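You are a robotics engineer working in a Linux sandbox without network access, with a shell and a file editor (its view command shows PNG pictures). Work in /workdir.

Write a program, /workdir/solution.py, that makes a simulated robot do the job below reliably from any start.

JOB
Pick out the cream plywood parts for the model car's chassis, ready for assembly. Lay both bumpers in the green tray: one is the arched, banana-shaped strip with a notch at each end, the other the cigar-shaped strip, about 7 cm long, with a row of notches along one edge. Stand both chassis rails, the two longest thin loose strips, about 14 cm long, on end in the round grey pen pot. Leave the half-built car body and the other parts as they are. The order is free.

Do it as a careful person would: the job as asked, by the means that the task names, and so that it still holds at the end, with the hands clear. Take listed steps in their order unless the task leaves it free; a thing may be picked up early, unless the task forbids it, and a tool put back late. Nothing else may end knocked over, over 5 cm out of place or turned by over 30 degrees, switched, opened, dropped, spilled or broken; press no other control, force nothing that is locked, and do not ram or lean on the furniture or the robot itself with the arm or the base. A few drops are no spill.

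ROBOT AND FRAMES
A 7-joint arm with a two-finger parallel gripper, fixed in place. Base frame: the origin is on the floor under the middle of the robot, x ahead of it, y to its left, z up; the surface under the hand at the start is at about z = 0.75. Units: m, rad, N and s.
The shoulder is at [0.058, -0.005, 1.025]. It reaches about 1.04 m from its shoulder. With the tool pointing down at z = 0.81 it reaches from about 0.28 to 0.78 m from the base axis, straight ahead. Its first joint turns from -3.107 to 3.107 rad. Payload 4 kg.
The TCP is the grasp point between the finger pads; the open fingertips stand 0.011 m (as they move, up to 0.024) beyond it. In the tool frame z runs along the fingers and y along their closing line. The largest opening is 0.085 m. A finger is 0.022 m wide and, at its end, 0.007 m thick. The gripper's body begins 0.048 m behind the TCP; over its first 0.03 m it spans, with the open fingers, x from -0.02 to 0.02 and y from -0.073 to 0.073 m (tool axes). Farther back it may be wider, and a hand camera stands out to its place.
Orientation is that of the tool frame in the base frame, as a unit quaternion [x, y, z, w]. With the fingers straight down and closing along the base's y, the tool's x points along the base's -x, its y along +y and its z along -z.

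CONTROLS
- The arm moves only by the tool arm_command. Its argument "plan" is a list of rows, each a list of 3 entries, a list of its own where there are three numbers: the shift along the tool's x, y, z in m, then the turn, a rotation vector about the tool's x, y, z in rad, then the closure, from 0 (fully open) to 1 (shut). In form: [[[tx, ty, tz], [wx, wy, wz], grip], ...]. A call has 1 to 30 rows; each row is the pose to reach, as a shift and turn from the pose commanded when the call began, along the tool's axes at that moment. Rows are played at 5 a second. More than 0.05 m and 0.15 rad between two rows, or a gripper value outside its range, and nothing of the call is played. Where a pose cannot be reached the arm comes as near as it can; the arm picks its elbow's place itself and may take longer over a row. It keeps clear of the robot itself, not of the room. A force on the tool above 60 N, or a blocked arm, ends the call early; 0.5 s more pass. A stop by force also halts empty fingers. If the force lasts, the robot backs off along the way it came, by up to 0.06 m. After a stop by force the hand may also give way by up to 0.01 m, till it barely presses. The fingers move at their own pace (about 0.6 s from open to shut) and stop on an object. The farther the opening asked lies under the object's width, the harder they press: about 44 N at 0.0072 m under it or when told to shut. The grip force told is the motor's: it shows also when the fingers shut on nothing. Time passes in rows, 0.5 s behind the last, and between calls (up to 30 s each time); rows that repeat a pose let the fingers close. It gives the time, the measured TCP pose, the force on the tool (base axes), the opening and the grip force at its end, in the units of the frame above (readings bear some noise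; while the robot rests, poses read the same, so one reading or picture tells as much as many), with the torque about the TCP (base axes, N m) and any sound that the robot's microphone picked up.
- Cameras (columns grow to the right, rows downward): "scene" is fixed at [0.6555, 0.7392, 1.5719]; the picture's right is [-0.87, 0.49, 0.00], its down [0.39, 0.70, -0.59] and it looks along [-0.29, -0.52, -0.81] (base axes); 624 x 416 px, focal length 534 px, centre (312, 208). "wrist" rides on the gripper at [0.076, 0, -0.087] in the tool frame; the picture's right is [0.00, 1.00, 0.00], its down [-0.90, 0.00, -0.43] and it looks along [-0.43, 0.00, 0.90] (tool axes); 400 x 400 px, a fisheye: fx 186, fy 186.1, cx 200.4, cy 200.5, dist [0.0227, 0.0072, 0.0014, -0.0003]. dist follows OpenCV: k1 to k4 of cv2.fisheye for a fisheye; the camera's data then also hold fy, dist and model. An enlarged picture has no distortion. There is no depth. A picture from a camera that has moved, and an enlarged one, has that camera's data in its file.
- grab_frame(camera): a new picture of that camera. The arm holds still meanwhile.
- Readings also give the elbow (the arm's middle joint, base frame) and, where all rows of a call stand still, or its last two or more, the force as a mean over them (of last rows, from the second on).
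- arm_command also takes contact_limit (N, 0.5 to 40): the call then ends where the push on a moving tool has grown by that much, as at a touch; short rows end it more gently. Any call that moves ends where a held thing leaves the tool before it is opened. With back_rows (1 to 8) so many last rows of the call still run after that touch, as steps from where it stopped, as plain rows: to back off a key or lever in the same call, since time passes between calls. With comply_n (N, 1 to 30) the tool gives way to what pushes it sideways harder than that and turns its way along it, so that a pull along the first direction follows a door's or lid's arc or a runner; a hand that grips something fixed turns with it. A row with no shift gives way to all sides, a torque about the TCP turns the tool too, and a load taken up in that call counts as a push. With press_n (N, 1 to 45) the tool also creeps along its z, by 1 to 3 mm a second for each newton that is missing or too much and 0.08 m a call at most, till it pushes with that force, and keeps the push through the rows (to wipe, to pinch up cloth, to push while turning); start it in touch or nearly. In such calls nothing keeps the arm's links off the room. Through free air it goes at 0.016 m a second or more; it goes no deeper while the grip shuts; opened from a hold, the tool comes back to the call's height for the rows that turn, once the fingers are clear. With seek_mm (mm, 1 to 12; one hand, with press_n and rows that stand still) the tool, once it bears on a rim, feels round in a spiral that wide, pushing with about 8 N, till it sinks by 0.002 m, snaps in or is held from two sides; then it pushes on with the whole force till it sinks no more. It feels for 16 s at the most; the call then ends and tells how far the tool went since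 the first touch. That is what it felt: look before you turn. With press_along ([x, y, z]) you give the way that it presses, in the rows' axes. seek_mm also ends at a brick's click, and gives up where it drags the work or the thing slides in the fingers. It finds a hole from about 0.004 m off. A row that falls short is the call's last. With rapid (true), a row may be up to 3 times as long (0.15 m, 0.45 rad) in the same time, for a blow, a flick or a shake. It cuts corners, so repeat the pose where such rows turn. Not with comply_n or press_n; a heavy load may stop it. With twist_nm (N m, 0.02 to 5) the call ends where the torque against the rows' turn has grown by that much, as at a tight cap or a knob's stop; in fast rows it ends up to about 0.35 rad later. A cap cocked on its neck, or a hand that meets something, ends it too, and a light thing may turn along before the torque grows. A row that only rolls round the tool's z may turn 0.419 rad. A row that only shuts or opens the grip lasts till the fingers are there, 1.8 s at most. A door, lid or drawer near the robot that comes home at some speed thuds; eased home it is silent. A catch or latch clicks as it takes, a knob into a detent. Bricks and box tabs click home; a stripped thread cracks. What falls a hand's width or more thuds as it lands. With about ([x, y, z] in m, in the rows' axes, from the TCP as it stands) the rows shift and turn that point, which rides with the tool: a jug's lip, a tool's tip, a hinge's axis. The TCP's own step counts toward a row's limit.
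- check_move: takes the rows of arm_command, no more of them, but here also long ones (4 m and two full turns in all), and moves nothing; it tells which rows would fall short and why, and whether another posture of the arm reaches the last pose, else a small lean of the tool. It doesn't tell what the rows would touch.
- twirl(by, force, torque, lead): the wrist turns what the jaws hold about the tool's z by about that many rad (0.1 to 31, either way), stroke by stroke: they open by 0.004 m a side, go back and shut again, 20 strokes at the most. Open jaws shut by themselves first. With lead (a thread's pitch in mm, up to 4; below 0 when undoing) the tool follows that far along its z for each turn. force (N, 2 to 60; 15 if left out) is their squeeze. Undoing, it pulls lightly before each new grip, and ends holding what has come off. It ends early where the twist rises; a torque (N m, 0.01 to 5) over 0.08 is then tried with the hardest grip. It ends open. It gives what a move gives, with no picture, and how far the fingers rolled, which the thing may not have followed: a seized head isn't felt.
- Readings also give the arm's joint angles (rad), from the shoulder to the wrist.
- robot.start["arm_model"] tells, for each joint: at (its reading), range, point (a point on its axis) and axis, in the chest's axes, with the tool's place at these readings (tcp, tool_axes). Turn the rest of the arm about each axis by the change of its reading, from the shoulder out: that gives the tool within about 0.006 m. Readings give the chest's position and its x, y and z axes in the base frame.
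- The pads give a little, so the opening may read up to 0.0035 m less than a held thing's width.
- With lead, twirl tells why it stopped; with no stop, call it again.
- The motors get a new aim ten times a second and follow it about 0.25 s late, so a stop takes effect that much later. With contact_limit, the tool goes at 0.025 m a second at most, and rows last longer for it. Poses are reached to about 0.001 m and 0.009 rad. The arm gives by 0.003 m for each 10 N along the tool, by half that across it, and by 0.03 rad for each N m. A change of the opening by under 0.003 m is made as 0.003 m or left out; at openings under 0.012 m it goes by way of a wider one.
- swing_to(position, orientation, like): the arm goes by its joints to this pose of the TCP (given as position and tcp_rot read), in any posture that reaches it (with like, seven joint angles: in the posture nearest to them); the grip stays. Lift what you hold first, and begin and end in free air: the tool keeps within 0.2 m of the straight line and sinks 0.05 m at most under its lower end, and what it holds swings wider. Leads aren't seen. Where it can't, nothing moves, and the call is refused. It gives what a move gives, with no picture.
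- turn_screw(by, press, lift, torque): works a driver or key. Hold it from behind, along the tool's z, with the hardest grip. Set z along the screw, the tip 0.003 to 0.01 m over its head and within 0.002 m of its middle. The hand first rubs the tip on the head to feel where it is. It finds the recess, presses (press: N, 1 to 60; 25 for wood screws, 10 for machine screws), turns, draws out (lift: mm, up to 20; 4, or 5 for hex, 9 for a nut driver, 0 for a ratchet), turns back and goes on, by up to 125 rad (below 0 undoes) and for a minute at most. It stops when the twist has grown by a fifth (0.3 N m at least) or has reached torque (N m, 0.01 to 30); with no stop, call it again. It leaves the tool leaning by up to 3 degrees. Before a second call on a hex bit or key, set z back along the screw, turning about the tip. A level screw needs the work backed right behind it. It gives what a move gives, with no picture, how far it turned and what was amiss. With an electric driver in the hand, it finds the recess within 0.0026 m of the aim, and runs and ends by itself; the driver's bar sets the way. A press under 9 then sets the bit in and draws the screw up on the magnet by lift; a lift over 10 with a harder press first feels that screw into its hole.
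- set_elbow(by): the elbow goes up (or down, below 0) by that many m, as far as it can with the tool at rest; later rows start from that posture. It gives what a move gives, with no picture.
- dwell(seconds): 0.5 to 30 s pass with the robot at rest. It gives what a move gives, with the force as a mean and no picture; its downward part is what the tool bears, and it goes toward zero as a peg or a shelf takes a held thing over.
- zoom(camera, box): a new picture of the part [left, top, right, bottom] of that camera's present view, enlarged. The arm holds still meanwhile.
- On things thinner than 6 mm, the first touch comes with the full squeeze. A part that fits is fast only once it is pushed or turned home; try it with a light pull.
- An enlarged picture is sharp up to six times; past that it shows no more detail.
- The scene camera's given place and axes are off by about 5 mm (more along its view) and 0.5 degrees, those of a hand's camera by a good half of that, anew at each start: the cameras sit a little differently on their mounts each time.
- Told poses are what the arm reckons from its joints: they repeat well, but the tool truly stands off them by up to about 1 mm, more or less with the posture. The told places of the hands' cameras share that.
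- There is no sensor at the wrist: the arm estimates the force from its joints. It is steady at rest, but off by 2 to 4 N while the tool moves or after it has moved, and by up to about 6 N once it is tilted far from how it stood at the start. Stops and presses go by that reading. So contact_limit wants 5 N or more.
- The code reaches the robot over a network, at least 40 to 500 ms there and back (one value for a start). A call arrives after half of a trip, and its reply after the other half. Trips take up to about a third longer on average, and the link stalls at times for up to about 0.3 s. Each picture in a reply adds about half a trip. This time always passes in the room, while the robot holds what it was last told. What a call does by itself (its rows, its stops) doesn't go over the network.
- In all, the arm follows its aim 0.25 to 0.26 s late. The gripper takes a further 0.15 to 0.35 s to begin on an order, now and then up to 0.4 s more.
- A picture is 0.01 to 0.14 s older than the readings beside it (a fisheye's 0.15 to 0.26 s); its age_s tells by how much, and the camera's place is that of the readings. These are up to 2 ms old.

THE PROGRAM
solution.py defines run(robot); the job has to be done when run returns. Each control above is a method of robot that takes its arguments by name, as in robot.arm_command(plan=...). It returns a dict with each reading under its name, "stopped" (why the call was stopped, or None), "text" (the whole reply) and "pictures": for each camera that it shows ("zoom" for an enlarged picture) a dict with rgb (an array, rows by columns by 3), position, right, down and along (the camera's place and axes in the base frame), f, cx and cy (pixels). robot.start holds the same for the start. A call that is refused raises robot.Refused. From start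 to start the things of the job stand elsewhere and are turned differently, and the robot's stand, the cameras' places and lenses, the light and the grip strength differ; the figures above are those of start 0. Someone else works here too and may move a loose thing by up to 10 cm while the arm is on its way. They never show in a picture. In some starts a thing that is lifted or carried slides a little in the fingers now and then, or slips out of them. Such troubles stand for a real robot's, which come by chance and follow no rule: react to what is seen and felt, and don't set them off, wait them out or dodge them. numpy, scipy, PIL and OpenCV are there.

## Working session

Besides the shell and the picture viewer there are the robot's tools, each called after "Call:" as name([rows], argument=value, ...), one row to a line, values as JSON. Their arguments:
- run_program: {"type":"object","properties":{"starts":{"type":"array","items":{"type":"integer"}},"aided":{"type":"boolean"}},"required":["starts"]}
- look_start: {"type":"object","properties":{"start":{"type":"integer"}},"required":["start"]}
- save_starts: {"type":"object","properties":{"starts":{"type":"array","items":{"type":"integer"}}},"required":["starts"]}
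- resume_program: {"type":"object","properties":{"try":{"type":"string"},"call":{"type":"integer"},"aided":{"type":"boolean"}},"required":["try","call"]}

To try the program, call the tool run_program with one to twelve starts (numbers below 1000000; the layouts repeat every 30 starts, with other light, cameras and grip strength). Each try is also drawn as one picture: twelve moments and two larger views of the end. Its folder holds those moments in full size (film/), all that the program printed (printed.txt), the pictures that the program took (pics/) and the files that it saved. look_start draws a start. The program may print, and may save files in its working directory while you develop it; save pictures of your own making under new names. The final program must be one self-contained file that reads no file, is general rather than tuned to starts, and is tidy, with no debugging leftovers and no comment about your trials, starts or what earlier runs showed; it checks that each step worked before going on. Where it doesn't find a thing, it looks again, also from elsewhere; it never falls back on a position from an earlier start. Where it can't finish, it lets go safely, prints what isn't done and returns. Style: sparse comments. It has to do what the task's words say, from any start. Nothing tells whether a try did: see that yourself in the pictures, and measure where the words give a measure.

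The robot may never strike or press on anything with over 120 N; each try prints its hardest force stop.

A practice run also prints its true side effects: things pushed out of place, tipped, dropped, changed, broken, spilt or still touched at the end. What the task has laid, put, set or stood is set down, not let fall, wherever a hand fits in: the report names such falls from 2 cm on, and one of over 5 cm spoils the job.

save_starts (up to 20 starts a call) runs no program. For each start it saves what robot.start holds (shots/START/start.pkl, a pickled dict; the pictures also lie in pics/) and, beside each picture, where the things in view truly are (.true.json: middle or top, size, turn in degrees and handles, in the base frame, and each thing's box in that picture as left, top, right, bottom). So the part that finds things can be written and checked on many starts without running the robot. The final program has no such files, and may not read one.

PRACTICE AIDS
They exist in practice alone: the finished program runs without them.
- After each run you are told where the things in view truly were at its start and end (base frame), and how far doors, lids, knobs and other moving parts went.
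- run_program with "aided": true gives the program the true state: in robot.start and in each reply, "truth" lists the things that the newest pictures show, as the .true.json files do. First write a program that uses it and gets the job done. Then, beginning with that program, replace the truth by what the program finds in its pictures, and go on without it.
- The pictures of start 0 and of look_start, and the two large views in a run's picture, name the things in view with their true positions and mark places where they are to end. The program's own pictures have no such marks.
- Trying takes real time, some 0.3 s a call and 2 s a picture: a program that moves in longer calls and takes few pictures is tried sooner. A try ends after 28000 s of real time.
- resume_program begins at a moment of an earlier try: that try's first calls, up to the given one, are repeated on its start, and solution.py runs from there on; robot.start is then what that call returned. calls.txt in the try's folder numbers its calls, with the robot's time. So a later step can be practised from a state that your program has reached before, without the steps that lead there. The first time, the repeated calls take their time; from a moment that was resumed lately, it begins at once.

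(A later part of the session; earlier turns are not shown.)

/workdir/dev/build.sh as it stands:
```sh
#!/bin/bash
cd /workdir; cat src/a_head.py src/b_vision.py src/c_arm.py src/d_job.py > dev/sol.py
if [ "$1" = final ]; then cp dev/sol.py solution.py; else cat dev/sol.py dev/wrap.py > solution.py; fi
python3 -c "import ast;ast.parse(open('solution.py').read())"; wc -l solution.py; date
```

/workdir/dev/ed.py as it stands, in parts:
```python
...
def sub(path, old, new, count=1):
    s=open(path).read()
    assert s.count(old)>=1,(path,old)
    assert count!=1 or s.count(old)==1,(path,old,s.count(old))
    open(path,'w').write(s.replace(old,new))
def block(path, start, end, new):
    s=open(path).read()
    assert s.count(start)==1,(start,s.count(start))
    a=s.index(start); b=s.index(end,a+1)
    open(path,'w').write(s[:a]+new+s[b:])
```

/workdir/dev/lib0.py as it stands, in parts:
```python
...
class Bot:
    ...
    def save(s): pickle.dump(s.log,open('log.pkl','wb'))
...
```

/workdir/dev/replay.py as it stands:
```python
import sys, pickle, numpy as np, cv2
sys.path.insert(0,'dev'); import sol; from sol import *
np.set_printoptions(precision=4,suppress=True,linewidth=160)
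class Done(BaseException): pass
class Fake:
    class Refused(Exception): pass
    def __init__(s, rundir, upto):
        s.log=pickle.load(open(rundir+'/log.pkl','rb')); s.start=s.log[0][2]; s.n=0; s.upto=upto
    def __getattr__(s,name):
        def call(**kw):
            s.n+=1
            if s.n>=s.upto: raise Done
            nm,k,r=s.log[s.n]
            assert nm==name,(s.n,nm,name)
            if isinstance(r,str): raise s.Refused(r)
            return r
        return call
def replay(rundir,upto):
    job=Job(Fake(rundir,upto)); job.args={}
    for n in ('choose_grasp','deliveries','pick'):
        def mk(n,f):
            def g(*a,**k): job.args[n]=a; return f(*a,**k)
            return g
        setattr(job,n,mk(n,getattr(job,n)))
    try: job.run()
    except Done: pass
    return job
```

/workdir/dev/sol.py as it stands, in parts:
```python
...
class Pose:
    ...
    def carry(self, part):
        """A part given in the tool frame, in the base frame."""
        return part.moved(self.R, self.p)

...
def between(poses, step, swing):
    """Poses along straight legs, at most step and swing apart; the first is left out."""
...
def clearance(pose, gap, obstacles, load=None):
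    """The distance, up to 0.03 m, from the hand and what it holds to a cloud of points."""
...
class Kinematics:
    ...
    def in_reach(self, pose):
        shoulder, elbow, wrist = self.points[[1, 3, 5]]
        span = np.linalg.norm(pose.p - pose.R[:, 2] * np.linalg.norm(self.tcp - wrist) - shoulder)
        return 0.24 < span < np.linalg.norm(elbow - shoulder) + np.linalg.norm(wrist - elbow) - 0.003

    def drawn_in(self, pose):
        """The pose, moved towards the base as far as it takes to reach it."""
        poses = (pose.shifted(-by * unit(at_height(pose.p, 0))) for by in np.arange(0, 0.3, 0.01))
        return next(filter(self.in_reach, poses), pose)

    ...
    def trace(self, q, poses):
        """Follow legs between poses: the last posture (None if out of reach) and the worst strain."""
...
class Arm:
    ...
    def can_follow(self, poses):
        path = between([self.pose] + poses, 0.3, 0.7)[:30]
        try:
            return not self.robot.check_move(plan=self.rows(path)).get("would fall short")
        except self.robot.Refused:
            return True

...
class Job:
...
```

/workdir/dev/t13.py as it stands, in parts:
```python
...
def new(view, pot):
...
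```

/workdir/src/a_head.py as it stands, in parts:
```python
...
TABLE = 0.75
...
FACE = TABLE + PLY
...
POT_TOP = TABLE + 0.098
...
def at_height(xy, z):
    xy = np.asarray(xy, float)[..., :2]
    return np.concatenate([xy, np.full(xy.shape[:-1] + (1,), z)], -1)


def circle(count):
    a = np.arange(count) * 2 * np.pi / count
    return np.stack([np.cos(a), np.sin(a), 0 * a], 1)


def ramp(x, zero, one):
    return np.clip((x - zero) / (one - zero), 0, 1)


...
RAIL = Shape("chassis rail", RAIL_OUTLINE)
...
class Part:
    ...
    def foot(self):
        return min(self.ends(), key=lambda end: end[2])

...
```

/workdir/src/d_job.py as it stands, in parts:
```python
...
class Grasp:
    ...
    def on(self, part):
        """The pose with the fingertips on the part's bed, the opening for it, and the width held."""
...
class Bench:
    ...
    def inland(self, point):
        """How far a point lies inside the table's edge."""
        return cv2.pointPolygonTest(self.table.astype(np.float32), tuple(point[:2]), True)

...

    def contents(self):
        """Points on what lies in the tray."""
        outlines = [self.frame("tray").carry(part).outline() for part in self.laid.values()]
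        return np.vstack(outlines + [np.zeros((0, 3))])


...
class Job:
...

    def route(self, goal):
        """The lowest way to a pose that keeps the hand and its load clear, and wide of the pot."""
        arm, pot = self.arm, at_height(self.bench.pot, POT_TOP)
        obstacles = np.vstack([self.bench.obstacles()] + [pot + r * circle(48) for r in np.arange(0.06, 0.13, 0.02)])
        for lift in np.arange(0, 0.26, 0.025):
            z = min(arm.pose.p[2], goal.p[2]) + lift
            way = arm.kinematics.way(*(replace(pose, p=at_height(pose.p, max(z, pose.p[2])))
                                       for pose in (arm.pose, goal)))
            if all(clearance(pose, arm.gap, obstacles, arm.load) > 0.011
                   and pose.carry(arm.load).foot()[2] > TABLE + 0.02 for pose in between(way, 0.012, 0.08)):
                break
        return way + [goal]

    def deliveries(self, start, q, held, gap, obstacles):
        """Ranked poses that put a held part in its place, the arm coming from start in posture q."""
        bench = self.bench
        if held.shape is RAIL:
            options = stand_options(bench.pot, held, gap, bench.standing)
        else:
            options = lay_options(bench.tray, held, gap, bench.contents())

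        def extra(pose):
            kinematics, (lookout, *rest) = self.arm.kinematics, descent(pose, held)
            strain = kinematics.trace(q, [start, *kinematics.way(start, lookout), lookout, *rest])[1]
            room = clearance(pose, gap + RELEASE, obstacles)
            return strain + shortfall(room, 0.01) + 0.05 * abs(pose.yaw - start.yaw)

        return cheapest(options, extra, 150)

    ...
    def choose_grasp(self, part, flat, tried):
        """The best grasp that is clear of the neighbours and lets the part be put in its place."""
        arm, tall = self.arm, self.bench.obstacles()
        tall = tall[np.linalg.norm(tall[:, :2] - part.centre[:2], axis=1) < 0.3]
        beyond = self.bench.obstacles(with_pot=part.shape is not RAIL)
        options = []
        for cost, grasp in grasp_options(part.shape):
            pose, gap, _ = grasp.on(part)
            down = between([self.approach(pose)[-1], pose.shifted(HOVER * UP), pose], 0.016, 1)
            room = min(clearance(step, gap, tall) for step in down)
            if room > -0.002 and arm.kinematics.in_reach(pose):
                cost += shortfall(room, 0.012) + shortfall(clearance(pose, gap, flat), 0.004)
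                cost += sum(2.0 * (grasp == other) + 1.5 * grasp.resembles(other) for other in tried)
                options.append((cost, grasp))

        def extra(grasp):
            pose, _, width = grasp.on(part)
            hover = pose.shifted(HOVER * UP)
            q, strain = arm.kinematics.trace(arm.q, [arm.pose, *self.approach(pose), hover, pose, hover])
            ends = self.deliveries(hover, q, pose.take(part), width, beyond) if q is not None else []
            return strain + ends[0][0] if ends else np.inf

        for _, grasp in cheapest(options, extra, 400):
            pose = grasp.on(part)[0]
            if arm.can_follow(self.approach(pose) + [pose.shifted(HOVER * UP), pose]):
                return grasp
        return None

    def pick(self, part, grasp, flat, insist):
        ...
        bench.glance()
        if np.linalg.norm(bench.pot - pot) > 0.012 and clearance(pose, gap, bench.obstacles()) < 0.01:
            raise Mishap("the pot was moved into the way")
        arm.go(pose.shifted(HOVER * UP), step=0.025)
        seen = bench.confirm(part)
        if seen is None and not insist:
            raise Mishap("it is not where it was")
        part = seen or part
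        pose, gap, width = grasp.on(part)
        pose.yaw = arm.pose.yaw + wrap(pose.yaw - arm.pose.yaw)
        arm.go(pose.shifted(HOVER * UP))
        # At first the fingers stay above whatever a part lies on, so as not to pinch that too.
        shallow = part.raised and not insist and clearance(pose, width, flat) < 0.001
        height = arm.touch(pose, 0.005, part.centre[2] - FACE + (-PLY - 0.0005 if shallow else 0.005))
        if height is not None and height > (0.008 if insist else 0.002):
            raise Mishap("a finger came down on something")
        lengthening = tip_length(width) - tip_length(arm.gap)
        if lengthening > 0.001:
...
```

```bash
cd /workdir; python - <<'E'
import pickle,numpy as np
log=pickle.load(open('runs/024_start26/log.pkl','rb'))
last={}
for i,(n,kw,r) in enumerate(log):
    if not isinstance(r,dict) or 'truth' not in r or i>130: continue
    for t in r['truth']:
        if 'front bum' in t['name'] or 'parts tray' in t['name']:
            s={k:v for k,v in t.items() if k not in('box','boxes','size')}
            s=str(s)[:250]
            if last.get(t['name'])!=s: print(i,s); last[t['name']]=s
E
python - <<'E'
from PIL import Image
ims=[Image.open(f'/workdir/runs/024_start26/pics/{n}_zoom.png').convert('RGB').resize((400,400)) for n in ('045','055','066','074','084','094')]
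W=Image.new('RGB',(1200,800))
for k,im in enumerate(ims): W.paste(im,(400*(k%3),400*(k//3)))
W.save('/workdir/dev/o.png')
E
```

```text
0 {'name': 'front bumper', 'centre': [0.577, 0.474, 0.751], 'yaw': 33.0, 'tilt': 0, 'foot_top_z': [0.75, 0.753]}
0 {'name': 'parts tray', 'top': [0.643, 0.297, 0.751], 'yaw': 5.0}
6 {'name': 'parts tray', 'centre': [0.643, 0.297, 0.758], 'yaw': 5.0, 'tilt': 0, 'foot_top_z': [0.75, 0.766]}
7 {'name': 'parts tray', 'top': [0.643, 0.297, 0.751], 'yaw': 5.0}
7 {'name': 'parts tray', 'centre': [0.643, 0.297, 0.758], 'yaw': 5.0, 'tilt': 0, 'foot_top_z': [0.75, 0.766]}
8 {'name': 'parts tray', 'top': [0.643, 0.297, 0.751], 'yaw': 5.0}
8 {'name': 'parts tray', 'centre': [0.643, 0.297, 0.758], 'yaw': 5.0, 'tilt': 0, 'foot_top_z': [0.75, 0.766]}
9 {'name': 'parts tray', 'top': [0.643, 0.297, 0.751], 'yaw': 5.0}
9 {'name': 'parts tray', 'centre': [0.643, 0.297, 0.758], 'yaw': 5.0, 'tilt': 0, 'foot_top_z': [0.75, 0.766]}
10 {'name': 'parts tray', 'top': [0.643, 0.297, 0.751], 'yaw': 5.0}
10 {'name': 'parts tray', 'centre': [0.643, 0.297, 0.758], 'yaw': 5.0, 'tilt': 0, 'foot_top_z': [0.75, 0.766]}
11 {'name': 'parts tray', 'top': [0.643, 0.297, 0.751], 'yaw': 5.0}
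11 {'name': 'parts tray', 'centre': [0.643, 0.297, 0.758], 'yaw': 5.0, 'tilt': 0, 'foot_top_z': [0.75, 0.766]}
12 {'name': 'parts tray', 'top': [0.643, 0.297, 0.751], 'yaw': 5.0}
12 {'name': 'parts tray', 'centre': [0.643, 0.297, 0.758], 'yaw': 5.0, 'tilt': 0, 'foot_top_z': [0.75, 0.766]}
13 {'name': 'parts tray', 'top': [0.643, 0.297, 0.751], 'yaw': 5.0}
13 {'name': 'parts tray', 'centre': [0.643, 0.297, 0.758], 'yaw': 5.0, 'tilt': 0, 'foot_top_z': [0.75, 0.766]}
14 {'name': 'parts tray', 'top': [0.643, 0.297, 0.751], 'yaw': 5.0}
14 {'name': 'parts tray', 'centre': [0.643, 0.297, 0.758], 'yaw': 5.0, 'tilt': 0, 'foot_top_z': [0.75, 0.766]}
15 {'name': 'parts tray', 'top': [0.643, 0.297, 0.751], 'yaw': 5.0}
15 {'name': 'parts tray', 'centre': [0.643, 0.297, 0.758], 'yaw': 5.0, 'tilt': 0, 'foot_top_z': [0.75, 0.766]}
16 {'name': 'parts tray', 'top': [0.643, 0.297, 0.751], 'yaw': 5.0}
18 {'name': 'parts tray', 'centre': [0.643, 0.297, 0.758], 'yaw': 5.0, 'tilt': 0, 'foot_top_z': [0.75, 0.766]}
19 {'name': 'parts tray', 'top': [0.643, 0.297, 0.751], 'yaw': 5.0}
19 {'name': 'parts tray', 'centre': [0.643, 0.297, 0.758], 'yaw': 5.0, 'tilt': 0, 'foot_top_z': [0.75, 0.766]}
20 {'name': 'parts tray', 'top': [0.643, 0.297, 0.751], 'yaw': 5.0}
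20 {'name': 'parts tray', 'centre': [0.643, 0.297, 0.758], 'yaw': 5.0, 'tilt': 0, 'foot_top_z': [0.75, 0.766]}
21 {'name': 'parts tray', 'top': [0.643, 0.297, 0.751], 'yaw': 5.0}
21 {'name': 'parts tray', 'centre': [0.643, 0.297, 0.758], 'yaw': 5.0, 'tilt': 0, 'foot_top_z': [0.75, 0.766]}
22 {'name': 'parts tray', 'top': [0.643, 0.297, 0.751], 'yaw': 5.0}
24 {'name': 'parts tray', 'centre': [0.643, 0.297, 0.758], 'yaw': 5.0, 'tilt': 0, 'foot_top_z': [0.75, 0.766]}
25 {'name': 'parts tray', 'top': [0.643, 0.297, 0.751], 'yaw': 5.0}
25 {'name': 'parts tray', 'centre': [0.643, 0.297, 0.758], 'yaw': 5.0, 'tilt': 0, 'foot_top_z': [0.75, 0.766]}
26 {'name': 'parts tray', 'top': [0.643, 0.297, 0.751], 'yaw': 5.0}
26 {'name': 'parts tray', 'centre': [0.643, 0.297, 0.758], 'yaw': 5.0, 'tilt': 0, 'foot_top_z': [0.75, 0.766]}
27 {'name': 'parts tray', 'top': [0.643, 0.297, 0.751], 'yaw': 5.0}
27 {'name': 'parts tray', 'centre': [0.643, 0.297, 0.758], 'yaw': 5.0, 'tilt': 0, 'foot_top_z': [0.75, 0.766]}
28 {'name': 'parts tray', 'top': [0.643, 0.297, 0.751], 'yaw': 5.0}
28 {'name': 'parts tray', 'centre': [0.643, 0.297, 0.758], 'yaw': 5.0, 'tilt': 0, 'foot_top_z': [0.75, 0.766]}
29 {'name': 'parts tray', 'top': [0.643, 0.297, 0.751], 'yaw': 5.0}
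37 {'name': 'front bumper', 'centre': [0.578, 0.474, 0.751], 'yaw': 35.0, 'tilt': 0, 'foot_top_z': [0.75, 0.753]}
39 {'name': 'front bumper', 'centre': [0.578, 0.473, 0.781], 'yaw': 35.0, 'tilt': 0, 'foot_top_z': [0.779, 0.782]}
40 {'name': 'front bumper', 'centre': [0.578, 0.473, 0.781], 'yaw': 35.0, 'tilt': 0, 'foot_top_z': [0.78, 0.783]}
43 {'name': 'front bumper', 'centre': [0.646, 0.331, 0.753], 'yaw': 6.0, 'tilt': 180, 'foot_top_z': [0.752, 0.755]}
43 {'name': 'parts tray', 'centre': [0.643, 0.297, 0.758], 'yaw': 5.0, 'tilt': 0, 'foot_top_z': [0.75, 0.766]}
44 {'name': 'parts tray', 'top': [0.643, 0.297, 0.751], 'yaw': 5.0}
44 {'name': 'parts tray', 'centre': [0.643, 0.297, 0.758], 'yaw': 5.0, 'tilt': 0, 'foot_top_z': [0.75, 0.766]}
45 {'name': 'parts tray', 'top': [0.643, 0.297, 0.751], 'yaw': 5.0}
45 {'name': 'parts tray', 'centre': [0.643, 0.297, 0.758], 'yaw': 5.0, 'tilt': 0, 'foot_top_z': [0.75, 0.766]}
46 {'name': 'parts tray', 'top': [0.643, 0.297, 0.751], 'yaw': 5.0}
46 {'name': 'parts tray', 'centre': [0.643, 0.297, 0.758], 'yaw': 5.0, 'tilt': 0, 'foot_top_z': [0.75, 0.766]}
47 {'name': 'parts tray', 'top': [0.643, 0.297, 0.751], 'yaw': 5.0}
47 {'name': 'parts tray', 'centre': [0.643, 0.297, 0.758], 'yaw': 5.0, 'tilt': 0, 'foot_top_z': [0.75, 0.766]}
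48 {'name': 'parts tray', 'top': [0.643, 0.297, 0.751], 'yaw': 5.0}
48 {'name': 'parts tray', 'centre': [0.643, 0.297, 0.758], 'yaw': 5.0, 'tilt': 0, 'foot_top_z': [0.75, 0.766]}
49 {'name': 'parts tray', 'top': [0.643, 0.297, 0.751], 'yaw': 5.0}
49 {'name': 'parts tray', 'centre': [0.643, 0.297, 0.758], 'yaw': 5.0, 'tilt': 0, 'foot_top_z': [0.75, 0.766]}
50 {'name': 'parts tray', 'top': [0.643, 0.297, 0.751], 'yaw': 5.0}
50 {'name': 'parts tray', 'centre': [0.643, 0.297, 0.758], 'yaw': 5.0, 'tilt': 0, 'foot_top_z': [0.75, 0.766]}
51 {'name': 'parts tray', 'top': [0.643, 0.297, 0.751], 'yaw': 5.0}
51 {'name': 'parts tray', 'centre': [0.643, 0.297, 0.758], 'yaw': 5.0, 'tilt': 0, 'foot_top_z': [0.75, 0.766]}
52 {'name': 'parts tray', 'top': [0.643, 0.297, 0.751], 'yaw': 5.0}
52 {'name': 'parts tray', 'centre': [0.643, 0.297, 0.758], 'yaw': 5.0, 'tilt': 0, 'foot_top_z': [0.75, 0.766]}
53 {'name': 'parts tray', 'top': [0.643, 0.297, 0.751], 'yaw': 5.0}
53 {'name': 'parts tray', 'centre': [0.643, 0.297, 0.758], 'yaw': 5.0, 'tilt': 0, 'foot_top_z': [0.75, 0.766]}
54 {'name': 'parts tray', 'top': [0.643, 0.297, 0.751], 'yaw': 5.0}
54 {'name': 'parts tray', 'centre': [0.643, 0.297, 0.758], 'yaw': 5.0, 'tilt': 0, 'foot_top_z': [0.75, 0.766]}
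55 {'name': 'parts tray', 'top': [0.643, 0.297, 0.751], 'yaw': 5.0}
55 {'name': 'parts tray', 'centre': [0.643, 0.297, 0.758], 'yaw': 5.0, 'tilt': 0, 'foot_top_z': [0.75, 0.766]}
56 {'name': 'parts tray', 'top': [0.643, 0.297, 0.751], 'yaw': 5.0}
56 {'name': 'parts tray', 'centre': [0.643, 0.297, 0.758], 'yaw': 5.0, 'tilt': 0, 'foot_top_z': [0.75, 0.766]}
57 {'name': 'parts tray', 'top': [0.643, 0.297, 0.751], 'yaw': 5.0}
57 {'name': 'parts tray', 'centre': [0.643, 0.297, 0.758], 'yaw': 5.0, 'tilt': 0, 'foot_top_z': [0.75, 0.766]}
58 {'name': 'parts tray', 'top': [0.643, 0.297, 0.751], 'yaw': 5.0}
58 {'name': 'parts tray', 'centre': [0.643, 0.297, 0.758], 'yaw': 5.0, 'tilt': 0, 'foot_top_z': [0.75, 0.766]}
59 {'name': 'parts tray', 'top': [0.643, 0.297, 0.751], 'yaw': 5.0}
59 {'name': 'parts tray', 'centre': [0.643, 0.297, 0.758], 'yaw': 5.0, 'tilt': 0, 'foot_top_z': [0.75, 0.766]}
60 {'name': 'parts tray', 'top': [0.643, 0.297, 0.751], 'yaw': 5.0}
60 {'name': 'parts tray', 'centre': [0.643, 0.297, 0.758], 'yaw': 5.0, 'tilt': 0, 'foot_top_z': [0.75, 0.766]}
61 {'name': 'front bumper', 'centre': [0.647, 0.33, 0.753], 'yaw': 3.0, 'tilt': 180, 'foot_top_z': [0.752, 0.755]}
61 {'name': 'parts tray', 'top': [0.643, 0.294, 0.751], 'yaw': 5.0}
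61 {'name': 'parts tray', 'centre': [0.643, 0.294, 0.758], 'yaw': 5.0, 'tilt': 0, 'foot_top_z': [0.75, 0.766]}
62 {'name': 'parts tray', 'top': [0.643, 0.294, 0.751], 'yaw': 5.0}
62 {'name': 'parts tray', 'centre': [0.643, 0.294, 0.758], 'yaw': 5.0, 'tilt': 0, 'foot_top_z': [0.75, 0.766]}
63 {'name': 'front bumper', 'centre': [0.647, 0.329, 0.782], 'yaw': 4.0, 'tilt': 175, 'foot_top_z': [0.78, 0.785]}
63 {'name': 'parts tray', 'top': [0.644, 0.297, 0.766], 'yaw': 7.0}
63 {'name': 'parts tray', 'centre': [0.644, 0.295, 0.772], 'yaw': 7.0, 'tilt': 19, 'foot_top_z': [0.75, 0.795]}
64 {'name': 'front bumper', 'centre': [0.653, 0.317, 0.753], 'yaw': -10.0, 'tilt': 180, 'foot_top_z': [0.752, 0.755]}
64 {'name': 'parts tray', 'top': [0.645, 0.294, 0.751], 'yaw': 8.0}
64 {'name': 'parts tray', 'centre': [0.645, 0.294, 0.758], 'yaw': 8.0, 'tilt': 0, 'foot_top_z': [0.75, 0.766]}
65 {'name': 'parts tray', 'top': [0.645, 0.294, 0.751], 'yaw': 8.0}
65 {'name': 'parts tray', 'centre': [0.645, 0.294, 0.758], 'yaw': 8.0, 'tilt': 0, 'foot_top_z': [0.75, 0.766]}
66 {'name': 'parts tray', 'top': [0.645, 0.294, 0.751], 'yaw': 8.0}
66 {'name': 'parts tray', 'centre': [0.645, 0.294, 0.758], 'yaw': 8.0, 'tilt': 0, 'foot_top_z': [0.75, 0.766]}
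67 {'name': 'parts tray', 'top': [0.645, 0.294, 0.751], 'yaw': 8.0}
67 {'name': 'parts tray', 'centre': [0.645, 0.294, 0.758], 'yaw': 8.0, 'tilt': 0, 'foot_top_z': [0.75, 0.766]}
68 {'name': 'parts tray', 'top': [0.645, 0.294, 0.751], 'yaw': 8.0}
68 {'name': 'parts tray', 'centre': [0.645, 0.294, 0.758], 'yaw': 8.0, 'tilt': 0, 'foot_top_z': [0.75, 0.766]}
69 {'name': 'parts tray', 'top': [0.645, 0.294, 0.751], 'yaw': 8.0}
69 {'name': 'parts tray', 'centre': [0.645, 0.294, 0.758], 'yaw': 8.0, 'tilt': 0, 'foot_top_z': [0.75, 0.766]}
70 {'name': 'parts tray', 'top': [0.645, 0.294, 0.751], 'yaw': 8.0}
70 {'name': 'parts tray', 'centre': [0.645, 0.294, 0.758], 'yaw': 8.0, 'tilt': 0, 'foot_top_z': [0.75, 0.766]}
71 {'name': 'parts tray', 'top': [0.645, 0.294, 0.751], 'yaw': 8.0}
71 {'name': 'parts tray', 'centre': [0.645, 0.294, 0.758], 'yaw': 8.0, 'tilt': 0, 'foot_top_z': [0.75, 0.766]}
72 {'name': 'parts tray', 'top': [0.645, 0.294, 0.751], 'yaw': 8.0}
72 {'name': 'parts tray', 'centre': [0.645, 0.294, 0.758], 'yaw': 8.0, 'tilt': 0, 'foot_top_z': [0.75, 0.766]}
73 {'name': 'parts tray', 'top': [0.645, 0.294, 0.751], 'yaw': 8.0}
73 {'name': 'parts tray', 'centre': [0.645, 0.294, 0.758], 'yaw': 8.0, 'tilt': 0, 'foot_top_z': [0.75, 0.766]}
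74 {'name': 'parts tray', 'top': [0.645, 0.294, 0.751], 'yaw': 8.0}
74 {'name': 'parts tray', 'centre': [0.645, 0.294, 0.758], 'yaw': 8.0, 'tilt': 0, 'foot_top_z': [0.75, 0.766]}
75 {'name': 'parts tray', 'top': [0.645, 0.294, 0.751], 'yaw': 8.0}
75 {'name': 'parts tray', 'centre': [0.645, 0.294, 0.758], 'yaw': 8.0, 'tilt': 0, 'foot_top_z': [0.75, 0.766]}
76 {'name': 'parts tray', 'top': [0.645, 0.294, 0.751], 'yaw': 8.0}
76 {'name': 'parts tray', 'centre': [0.645, 0.294, 0.758], 'yaw': 8.0, 'tilt': 0, 'foot_top_z': [0.75, 0.766]}
77 {'name': 'parts tray', 'top': [0.645, 0.294, 0.751], 'yaw': 8.0}
77 {'name': 'parts tray', 'centre': [0.645, 0.294, 0.758], 'yaw': 8.0, 'tilt': 0, 'foot_top_z': [0.75, 0.766]}
78 {'name': 'parts tray', 'top': [0.645, 0.294, 0.751], 'yaw': 8.0}
84 {'name': 'parts tray', 'centre': [0.645, 0.294, 0.758], 'yaw': 8.0, 'tilt': 0, 'foot_top_z': [0.75, 0.766]}
85 {'name': 'parts tray', 'top': [0.645, 0.294, 0.751], 'yaw': 8.0}
85 {'name': 'parts tray', 'centre': [0.645, 0.294, 0.758], 'yaw': 8.0, 'tilt': 0, 'foot_top_z': [0.75, 0.766]}
86 {'name': 'parts tray', 'top': [0.645, 0.294, 0.751], 'yaw': 8.0}
104 {'name': 'parts tray', 'centre': [0.645, 0.294, 0.758], 'yaw': 8.0, 'tilt': 0, 'foot_top_z': [0.75, 0.766]}
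105 {'name': 'parts tray', 'top': [0.645, 0.294, 0.751], 'yaw': 8.0}
105 {'name': 'parts tray', 'centre': [0.645, 0.294, 0.758], 'yaw': 8.0, 'tilt': 0, 'foot_top_z': [0.75, 0.766]}
106 {'name': 'parts tray', 'top': [0.645, 0.294, 0.751], 'yaw': 8.0}
106 {'name': 'parts tray', 'centre': [0.645, 0.294, 0.758], 'yaw': 8.0, 'tilt': 0, 'foot_top_z': [0.75, 0.766]}
107 {'name': 'parts tray', 'top': [0.645, 0.294, 0.751], 'yaw': 8.0}
107 {'name': 'parts tray', 'centre': [0.645, 0.294, 0.758], 'yaw': 8.0, 'tilt': 0, 'foot_top_z': [0.75, 0.766]}
108 {'name': 'parts tray', 'top': [0.645, 0.294, 0.751], 'yaw': 8.0}
108 {'name': 'parts tray', 'centre': [0.645, 0.294, 0.758], 'yaw': 8.0, 'tilt': 0, 'foot_top_z': [0.75, 0.766]}
109 {'name': 'parts tray', 'top': [0.645, 0.294, 0.751], 'yaw': 8.0}
109 {'name': 'parts tray', 'centre': [0.645, 0.294, 0.758], 'yaw': 8.0, 'tilt': 0, 'foot_top_z': [0.75, 0.766]}
110 {'name': 'front bumper', 'centre': [0.653, 0.318, 0.753], 'yaw': -10.0, 'tilt': 180, 'foot_top_z': [0.752, 0.755]}
110 {'name': 'parts tray', 'top': [0.645, 0.294, 0.751], 'yaw': 8.0}
110 {'name': 'parts tray', 'centre': [0.645, 0.294, 0.758], 'yaw': 8.0, 'tilt': 0, 'foot_top_z': [0.75, 0.766]}
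111 {'name': 'parts tray', 'top': [0.645, 0.294, 0.751], 'yaw': 8.0}
111 {'name': 'parts tray', 'centre': [0.645, 0.294, 0.758], 'yaw': 8.0, 'tilt': 0, 'foot_top_z': [0.75, 0.766]}
112 {'name': 'parts tray', 'top': [0.645, 0.294, 0.751], 'yaw': 8.0}
112 {'name': 'parts tray', 'centre': [0.645, 0.294, 0.758], 'yaw': 8.0, 'tilt': 0, 'foot_top_z': [0.75, 0.766]}
113 {'name': 'parts tray', 'top': [0.645, 0.294, 0.751], 'yaw': 8.0}
113 {'name': 'parts tray', 'centre': [0.645, 0.294, 0.758], 'yaw': 8.0, 'tilt': 0, 'foot_top_z': [0.75, 0.766]}
114 {'name': 'parts tray', 'top': [0.645, 0.294, 0.751], 'yaw': 8.0}
114 {'name': 'parts tray', 'centre': [0.645, 0.294, 0.758], 'yaw': 8.0, 'tilt': 0, 'foot_top_z': [0.75, 0.766]}
115 {'name': 'parts tray', 'top': [0.645, 0.294, 0.751], 'yaw': 8.0}
115 {'name': 'parts tray', 'centre': [0.645, 0.294, 0.758], 'yaw': 8.0, 'tilt': 0, 'foot_top_z': [0.75, 0.766]}
116 {'name': 'parts tray', 'top': [0.645, 0.294, 0.751], 'yaw': 8.0}
116 {'name': 'parts tray', 'centre': [0.645, 0.294, 0.758], 'yaw': 8.0, 'tilt': 0, 'foot_top_z': [0.75, 0.766]}
117 {'name': 'parts tray', 'top': [0.645, 0.294, 0.751], 'yaw': 8.0}
117 {'name': 'parts tray', 'centre': [0.645, 0.294, 0.758], 'yaw': 8.0, 'tilt': 0, 'foot_top_z': [0.75, 0.766]}
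118 {'name': 'parts tray', 'top': [0.645, 0.294, 0.751], 'yaw': 8.0}
118 {'name': 'parts tray', 'centre': [0.645, 0.294, 0.758], 'yaw': 8.0, 'tilt': 0, 'foot_top_z': [0.75, 0.766]}
119 {'name': 'parts tray', 'top': [0.645, 0.294, 0.751], 'yaw': 8.0}
119 {'name': 'parts tray', 'centre': [0.645, 0.294, 0.758], 'yaw': 8.0, 'tilt': 0, 'foot_top_z': [0.75, 0.766]}
120 {'name': 'parts tray', 'top': [0.645, 0.294, 0.751], 'yaw': 8.0}
120 {'name': 'parts tray', 'centre': [0.645, 0.294, 0.758], 'yaw': 8.0, 'tilt': 0, 'foot_top_z': [0.75, 0.766]}
121 {'name': 'parts tray', 'top': [0.645, 0.294, 0.751], 'yaw': 8.0}
121 {'name': 'parts tray', 'centre': [0.645, 0.294, 0.758], 'yaw': 8.0, 'tilt': 0, 'foot_top_z': [0.75, 0.766]}
122 {'name': 'parts tray', 'top': [0.645, 0.294, 0.751], 'yaw': 8.0}
122 {'name': 'parts tray', 'centre': [0.645, 0.294, 0.758], 'yaw': 8.0, 'tilt': 0, 'foot_top_z': [0.75, 0.766]}
123 {'name': 'parts tray', 'top': [0.645, 0.294, 0.751], 'yaw': 8.0}
123 {'name': 'parts tray', 'centre': [0.645, 0.294, 0.758], 'yaw': 8.0, 'tilt': 0, 'foot_top_z': [0.75, 0.766]}
124 {'name': 'parts tray', 'top': [0.645, 0.294, 0.751], 'yaw': 8.0}
124 {'name': 'parts tray', 'centre': [0.645, 0.294, 0.758], 'yaw': 8.0, 'tilt': 0, 'foot_top_z': [0.75, 0.766]}
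125 {'name': 'parts tray', 'top': [0.645, 0.294, 0.751], 'yaw': 8.0}
125 {'name': 'parts tray', 'centre': [0.645, 0.294, 0.758], 'yaw': 8.0, 'tilt': 0, 'foot_top_z': [0.75, 0.766]}
126 {'name': 'parts tray', 'top': [0.645, 0.294, 0.751], 'yaw': 8.0}
126 {'name': 'parts tray', 'centre': [0.645, 0.294, 0.758], 'yaw': 8.0, 'tilt': 0, 'foot_top_z': [0.75, 0.766]}
127 {'name': 'parts tray', 'top': [0.645, 0.294, 0.751], 'yaw': 8.0}
127 {'name': 'parts tray', 'centre': [0.645, 0.294, 0.758], 'yaw': 8.0, 'tilt': 0, 'foot_top_z': [0.75, 0.766]}
128 {'name': 'parts tray', 'top': [0.645, 0.294, 0.751], 'yaw': 8.0}
128 {'name': 'parts tray', 'centre': [0.645, 0.294, 0.758], 'yaw': 8.0, 'tilt': 0, 'foot_top_z': [0.75, 0.766]}
129 {'name': 'parts tray', 'top': [0.645, 0.294, 0.751], 'yaw': 8.0}
129 {'name': 'parts tray', 'centre': [0.645, 0.294, 0.758], 'yaw': 8.0, 'tilt': 0, 'foot_top_z': [0.75, 0.766]}
130 {'name': 'parts tray', 'top': [0.645, 0.294, 0.751], 'yaw': 8.0}
130 {'name': 'parts tray', 'centre': [0.645, 0.294, 0.758], 'yaw': 8.0, 'tilt': 0, 'foot_top_z': [0.75, 0.766]}
```

View /workdir/dev/o.png

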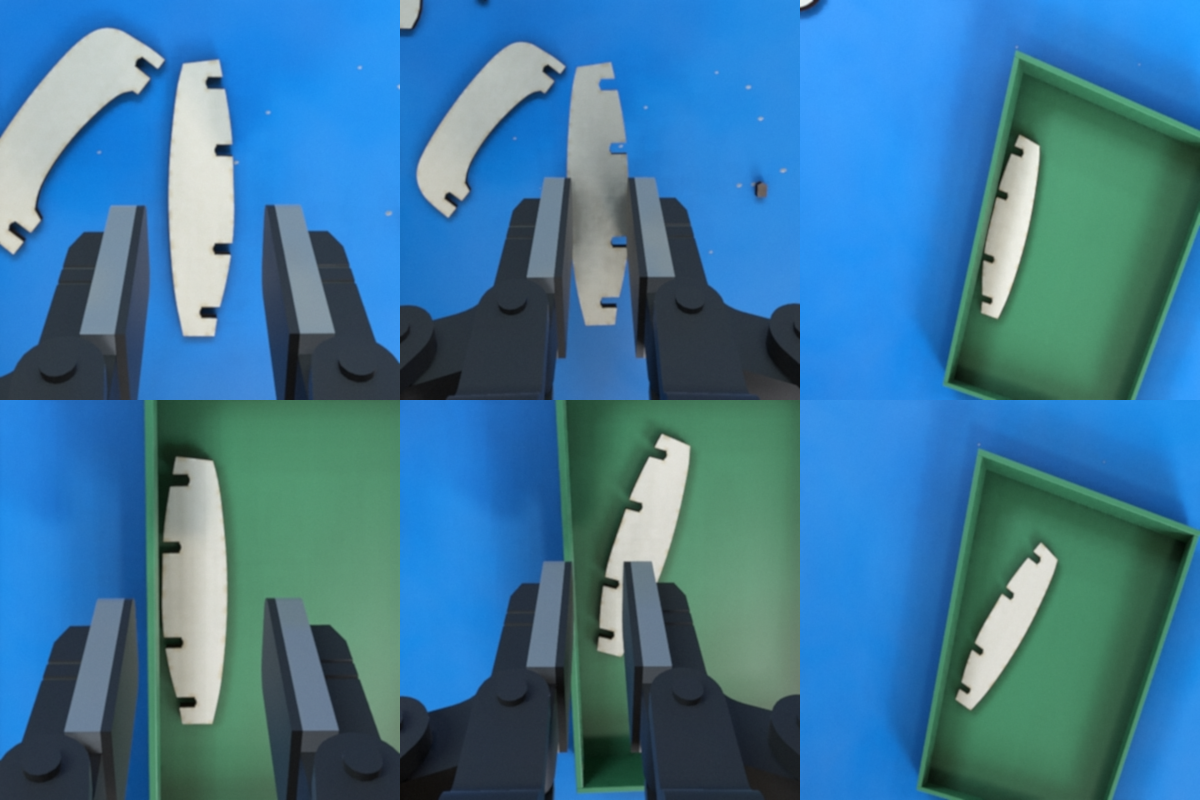

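```bash
cd /workdir; cp -r src dev/src_v4; cat dev/ed.py; cat > dev/e5.py <<'E'
import sys; sys.path.insert(0,'dev')
from ed import *
block(D, '    def route(self, goal):', '    def deliveries(', '''    def skim(self, start, goal, obstacles):
        """The way from start to above or below goal, each leg as low as the obstacles allow."""
        arm = self.arm
        base = min(start.p[2], goal.p[2])

        def lifted(pose, z):
            return arm.kinematics.drawn_in(replace(pose, p=at_height(pose.p, z)))

        def clear(leg, z):
            return all(pose.carry(arm.load).foot()[2] > TABLE + 0.02
                       and clearance(pose, arm.gap, obstacles, arm.load) > 0.011
                       for pose in between([lifted(end, z) for end in leg], 0.012, 0.08))

        stops = [start] + between([start, replace(goal, p=at_height(goal.p, start.p[2]))], 0.06, 0.4)
        levels = base + np.arange(0, 0.25, 0.0125)
        heights = [next((z for z in levels if clear(leg, z)), levels[-1]) for leg in zip(stops, stops[1:])]
        heights = np.maximum([start.p[2]] + heights, heights + heights[-1:])
        return [lifted(stop, z) for stop, z in zip(stops, heights)]

    def route(self, goal):
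        """A way to a pose that keeps the load low, over the table and wide of the pot."""
        arm, bench = self.arm, self.bench
        obstacles = np.vstack([bench.obstacles(), bench.berth()])
        ways = [self.skim(arm.pose, goal, obstacles) + [goal]]
        if arm.load.shape is RAIL:
            for share in (0, 0.3, 0.6):
                spot = arm.pose.p + share * at_height(goal.p - arm.pose.p, 0)
                turning = self.skim(arm.pose, replace(arm.pose, p=spot, yaw=goal.yaw), obstacles)
                ways.append(turning + self.skim(turning[-1], goal, obstacles) + [goal])

        def risk(way):
            spots = [pose.carry(arm.load).centre for pose in between([arm.pose] + way, 0.03, 0.1)]
            falls = sum(ramp(p[2] - TABLE, 0.02, 0.2) + ramp(bench.inland(p), 0.03, 0) for p in spots)
            return falls + 5 * arm.kinematics.trace(arm.q, [arm.pose] + way)[1]

        return min(ways, key=risk)

''')
sub(D, '''    def contents(self):''', '''    def berth(self):
        """Points round the space that the pot may have been moved into since the last look."""
        lid = [at_height(self.pot, POT_TOP) + r * circle(48) for r in (0.06, 0.08, 0.1)]
        wall = [at_height(self.pot, z) + 0.12 * circle(60) for z in np.linspace(FACE, POT_TOP, 8)]
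        return np.vstack(lid + wall)

    def contents(self):''')
sub(D, '''            if room > -0.002 and arm.kinematics.in_reach(pose):''',
 '''            if room > -0.002 and clearance(pose, width, tall) > 0.001 and arm.kinematics.in_reach(pose):''')
sub(D, '''            pose, gap, _ = grasp.on(part)
            down =''', '''            pose, gap, width = grasp.on(part)
            down =''')
sub(C, '''        path = between([self.pose] + poses, 0.3, 0.7)[:30]
''', '''        path = between([self.pose] + poses, 0.3, 0.7)
        path = path[::-(len(path) // 31 + 1)][::-1]
''')
E
python dev/e5.py; dev/build.sh
```

```text
A,B,C,D='src/a_head.py','src/b_vision.py','src/c_arm.py','src/d_job.py'
def sub(path, old, new, count=1):
    s=open(path).read()
    assert s.count(old)>=1,(path,old)
    assert count!=1 or s.count(old)==1,(path,old,s.count(old))
    open(path,'w').write(s.replace(old,new))
def block(path, start, end, new):
    s=open(path).read()
    assert s.count(start)==1,(start,s.count(start))
    a=s.index(start); b=s.index(end,a+1)
    open(path,'w').write(s[:a]+new+s[b:])
1670 solution.py
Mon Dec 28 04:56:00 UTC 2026
```

```bash
cd /workdir; cat > dev/t24.py <<'E'
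import sys,time; sys.path.insert(0,'dev')
from replay import *
import sol
new=Job.route
def old(self, goal):
    arm, pot = self.arm, at_height(self.bench.pot, POT_TOP)
    obstacles = np.vstack([self.bench.obstacles()] + [pot + r * circle(48) for r in np.arange(0.06, 0.13, 0.02)])
    for lift in np.arange(0, 0.26, 0.025):
        z = min(arm.pose.p[2], goal.p[2]) + lift
        way = arm.kinematics.way(*(replace(pose, p=at_height(pose.p, max(z, pose.p[2]))) for pose in (arm.pose, goal)))
        if all(clearance(pose, arm.gap, obstacles, arm.load) > 0.011 and pose.carry(arm.load).foot()[2] > TABLE + 0.02 for pose in between(way, 0.012, 0.08)):
            break
    return way + [goal]
def prof(self,way,step):
    arm=self.arm
    h=np.array([p.carry(arm.load).centre[2]-TABLE for p in between([arm.pose]+way,step,0.1)])
    return f"risk {ramp(h,0.04,0.2).sum():4.1f} n={len(h):2d} "+''.join('0123456789abcdefghijklmnopqrstuvwxyz'[int(max(x,0)*100)] for x in h)
def both(self,goal):
    t=time.time(); w=new(self,goal); t=time.time()-t
    o=old(self,goal)
    print(' ',self.arm.load.shape.name[:5],'old',prof(self,o,0.025)); print('        new',prof(self,w,0.035),f'{t:.1f}s strain {self.arm.kinematics.trace(self.arm.q,[self.arm.pose]+w)[1]:.2f}',flush=True)
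    return o
Job.route=both
sol.print=lambda *a:None
for r in sys.argv[1:]:
    print(r)
    try: replay('runs/'+r,200)
    except (AssertionError,IndexError) as e: print('diverged',e)
E
(OMP_NUM_THREADS=1 timeout 560 python dev/t24.py 024_start18 024_start4 024_start14 024_start13 > /tmp/a.txt 2>&1 &  OMP_NUM_THREADS=1 timeout 560 python dev/t24.py 024_start26 024_start16 024_start17 024_start29 > /tmp/b.txt 2>&1; wait); cat /tmp/a.txt /tmp/b.txt
```

```text
024_start18
  cigar old risk  1.5 n=15 455555555555553
        new risk  0.1 n=12 444333333333 0.1s strain 0.09
  banan old risk  3.8 n=17 46888888888888853
        new risk  1.0 n=18 577775433333333333 0.1s strain 0.00
  banan old risk  0.0 n= 3 333
        new risk  0.0 n= 3 333 0.0s strain 0.00
  chass old risk 13.8 n=27 33455677899abccdeefghhijkll
        new risk 10.0 n=20 445556689bdfgghhhhjl 0.8s strain 0.07
  chass old risk  5.0 n= 5 lllll
        new risk  5.0 n= 5 lllll 0.1s strain 0.03
  chass old risk 24.9 n=36 58abbbbccccdddeeeffffggghhhiiijjjkkk
        new risk 23.6 n=46 588888877789accccccccccccccccccccceeffgghhggik 0.8s strain 0.36
024_start4
  cigar old risk  0.0 n=14 33333333333333
        new risk  0.0 n=14 33333333333333 0.1s strain 0.04
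  banan old risk  0.0 n=18 333333333333333333
        new risk  0.0 n=18 333333333333333333 0.1s strain 0.02
  banan old risk  0.0 n= 3 333
        new risk  0.0 n= 3 333 0.0s strain 0.00
  chass old risk 13.3 n=20 58abbccdeeffgghhijjj
        new risk 14.3 n=21 6adddddeefffggggggghj 0.6s strain 0.03
  chass old risk 33.9 n=48 58abbbbbbccccdddddeeeeeffffgggghhhhiiiijjjkkkkll
        new risk 31.5 n=48 57777789abbbbbcdefffggggffggggggggghhhhhhhhhhhjl 1.1s strain 0.32
024_start14
  cigar old risk  0.0 n=14 33333333333333
        new risk  0.0 n=14 33333333333333 0.1s strain 0.12
  banan old risk  2.8 n=13 5688888888853
        new risk  1.4 n= 9 588877533 0.1s strain 0.05
  chass old risk 15.8 n=28 456677899aabccddeffghhijjkll
        new risk 11.5 n=24 33444567777acfgghhhhhhjl 0.8s strain 0.02
diverged (146, 'check_move', 'arm_command')
024_start13
  cigar old risk  0.0 n=14 33333333333333
        new risk  0.1 n=14 44444333333333 0.1s strain 0.07
  banan old risk  6.0 n=25 5688888888888888888888853
        new risk  1.3 n=23 57777765433333333333333 0.1s strain 0.12
  chass old risk 10.8 n=17 578abcddefgghijkk
        new risk 12.1 n=17 6addeefggghhhggik 0.4s strain 0.03
024_start26
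  cigar old risk  1.0 n=11 45555555553
        new risk  0.4 n=10 5554333333 0.1s strain 0.22
diverged (51, 'check_move', 'arm_command')
024_start16
  cigar old risk  0.0 n= 8 33333333
        new risk  0.0 n= 8 33333333 0.1s strain 0.00
  banan old risk  0.0 n=10 3333333333
        new risk  0.0 n=10 3333333333 0.1s strain 0.02
  chass old risk 15.9 n=32 3344566778899aabccddeefgghhijjkk
        new risk  9.3 n=28 33333333334455479bdffgghggik 0.9s strain 0.18
diverged (143, 'check_move', 'arm_command')
024_start17
  cigar old risk  0.0 n=10 3333333333
        new risk  0.0 n=11 33333333333 0.1s strain 0.09
  banan old risk  0.0 n=18 333333333333333333
        new risk  0.0 n=18 333333333333333333 0.1s strain 0.02
  chass old risk 18.9 n=28 58abbbcccddeeefffgghhhiiijjj
        new risk 18.6 n=28 69ccddeeeefeeeeeffffgggggggj 0.9s strain 0.14
  chass old risk 14.8 n=24 56889aabbccdeefgghiijkll
        new risk 11.4 n=21 44555669bdgghgghhhhjl 0.8s strain 0.16
024_start29
  cigar old risk  0.0 n=17 33333333333333333
        new risk  0.0 n=14 33333333333333 0.1s strain 0.02
  banan old risk  0.0 n=18 333333333333333333
        new risk  0.0 n=16 3333333333333333 0.1s strain 0.01
  chass old risk 10.8 n=22 344567889abcddefghiijj
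        new risk  9.6 n=20 33445689abdffggggghj 1.1s strain 0.02
  chass old risk 15.4 n=21 58addeeeffgghhiijkkll
        new risk 15.4 n=27 58aaaaa97647acegghhhhhhhhjl 0.7s strain 0.07
```

```bash
cd /workdir; cat > dev/t25.py <<'E'
import pickle,sys,glob,os,numpy as np
for run in sorted(glob.glob('runs/0[12]*')):
    if not os.path.exists(run+'/log.pkl') or run[5:8] in ('020','021'): continue
    try: log=pickle.load(open(run+'/log.pkl','rb'))
    except Exception as e: continue
    last={}; tcp=None
    for i,(n,kw,r) in enumerate(log):
        if not isinstance(r,dict): continue
        if 'position' in r: tcp=r['position']; gap=r['finger_gap']; g=r['grasp_force']
        for t in r.get('truth',[]):
            if t['name'] in ('pen pot','parts tray') or 'car' in t['name'] or 'body' in t['name']:
                if 'centre' not in t: continue
                c=np.array(t['centre'])
                if t['name'] in last and np.linalg.norm(c-last[t['name']][0])>0.02:
                    print(run[5:],t['name'],last[t['name']][1],'->',i,n,last[t['name']][0][:2],c[:2],'d=%.3f'%np.linalg.norm(c-last[t['name']][0]),'tcp',tcp,'g',g)
                last[t['name']]=(c,i)
E
python dev/t25.py
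```

```text
(no output)
```

```bash
cd /workdir; cat > dev/t25.py <<'E'
import pickle,sys,glob,os,numpy as np
from collections import defaultdict
for run in sorted(glob.glob('runs/0*')):
    if not os.path.exists(run+'/log.pkl') or run[5:8] in ('020','021'): continue
    try: log=pickle.load(open(run+'/log.pkl','rb'))
    except Exception as e: continue
    known=defaultdict(list); tcp=None; out=[]
    for i,e in enumerate(log):
        r=e[-1]
        if not isinstance(r,dict): continue
        if 'position' in r: tcp=r['position']; g=r['grasp_force']
        for t in r.get('truth',[]):
            if 'centre' not in t or not any(k in t['name'] for k in ('pot','tray','car','body','rail','bumper')): continue
            c=np.array(t['centre'])
            if 'rail' in t['name'] or 'bumper' in t['name']:
                if c[2]>0.7525 or g>5 : continue
            k=known[t['name']]
            if k and min(np.linalg.norm(c-x) for x in k)>0.02 and (len(k)>=2 or 'rail' not in t['name']):
                out.append(f"{t['name']} #{i} d={min(np.linalg.norm(c-x) for x in k):.3f} tcp-dist {np.linalg.norm(np.array(tcp)[:2]-c[:2]):.2f}")
            if not k or min(np.linalg.norm(c-x) for x in k)>0.02: k.append(c)
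    if out: print(run[5:],out)
E
python dev/t25.py; ls runs
```

```text
003_start0
004_start0
005_start0
006_start0
007_start0
008_start0
009_start0
010_start0
011_start0
012_start1
012_start14
012_start15
012_start25
012_start3
012_start8
013_start0
014_start1
014_start25
014_start3
015_start25
016_start0
016_start14
016_start15
016_start25
016_start8
017_start15
018_start2
019_start19
019_start20
019_start21
019_start22
019_start26
019_start5
019_start7
019_start9
020_start5
021_start0
022_start10
022_start22
022_start26
022_start4
022_start6
022_start7
023_start11
023_start12
023_start14
023_start25
023_start4
023_start6
024_start13
024_start14
024_start16
024_start17
024_start18
024_start23
024_start24
024_start26
024_start27
024_start28
024_start29
024_start4Traceback (most recent call last):
  File "/workdir/dev/t25.py", line 16, in <module>
    if c[2]>0.7525 or g>5 : continue
                      ^
NameError: name 'g' is not defined
```

```bash
cd /workdir; sed -i 's/tcp=None; out=\[\]/tcp=[0,0,0]; g=0; out=[]/' dev/t25.py; python dev/t25.py | cut -c1-400
```

```text
005_start0 ['pen pot #22 d=0.060 tcp-dist 0.15', 'rear bumper #74 d=0.030 tcp-dist 0.04']
014_start25 ['chassis rail #648 d=0.090 tcp-dist 0.07']
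016_start15 ['chassis rail #153 d=0.152 tcp-dist 0.10']
019_start26 ['chassis rail #159 d=0.072 tcp-dist 0.03']
023_start4 ['chassis rail #191 d=0.099 tcp-dist 0.10']
```

```bash
cd /workdir; cat > dev/t26.py <<'E'
import pickle,sys,glob,os,numpy as np
from collections import defaultdict
for run in sorted(glob.glob('runs/0*')):
    if not os.path.exists(run+'/log.pkl') or run[5:8] in ('020','021'): continue
    log=pickle.load(open(run+'/log.pkl','rb'))
    known=defaultdict(list); n=0; out=[]; tcp=[0,0,0]; g=0
    for i,e in enumerate(log):
        r=e[-1]
        if not isinstance(r,dict): continue
        if 'position' in r: tcp=r['position']; g=r['grasp_force']
        n+= 'truth' in r and i>0
        for t in r.get('truth',[]):
            c=t.get('centre',t.get('top'))
            if c is None or any(k in t['name'] for k in ('rail','bumper','wheel','disc','mirror','side','seat')): continue
            c=np.array(c[:2]); k=known[t['name']]
            if k and min(np.linalg.norm(c-x) for x in k)>0.02: out.append(f"{t['name']} #{i} d={min(np.linalg.norm(c-x) for x in k):.3f} tcp {np.linalg.norm(np.array(tcp)[:2]-c):.2f} z={tcp[2]:.2f} g={g}")
            if not k or min(np.linalg.norm(c-x) for x in k)>0.02: k.append(c)
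    print(run[5:],n,[o for o in out if o.startswith(('pen','parts','car','half'))])
E
python dev/t26.py | awk '{printf "%s; ", $0} END {print ""}' | cut -c1-4000
```

```text
003_start0 23 []; 004_start0 42 []; 005_start0 422 ['pen pot #22 d=0.060 tcp 0.15 z=0.89 g=0.0']; 011_start0 236 []; 012_start1 1 []; 012_start14 1 []; 012_start15 1 []; 012_start25 1 []; 012_start3 1 []; 012_start8 1 []; 014_start1 162 []; 014_start25 792 []; 014_start3 365 []; 016_start0 167 []; 016_start14 318 []; 016_start15 380 []; 016_start25 180 []; 016_start8 165 []; 018_start2 518 []; 019_start19 177 []; 019_start20 171 []; 019_start21 188 []; 019_start22 307 []; 019_start26 236 []; 019_start5 168 []; 019_start7 266 []; 019_start9 165 []; 022_start10 296 []; 022_start22 251 []; 022_start26 256 []; 022_start4 383 []; 022_start6 364 []; 022_start7 169 []; 023_start11 182 []; 023_start12 172 []; 023_start14 238 []; 023_start25 200 []; 023_start4 235 []; 023_start6 177 []; 024_start13 177 []; 024_start14 199 []; 024_start16 177 []; 024_start17 177 []; 024_start18 533 []; 024_start23 190 []; 024_start24 183 []; 024_start26 197 []; 024_start27 171 []; 024_start28 175 []; 024_start29 177 []; 024_start4 190 []; 
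```

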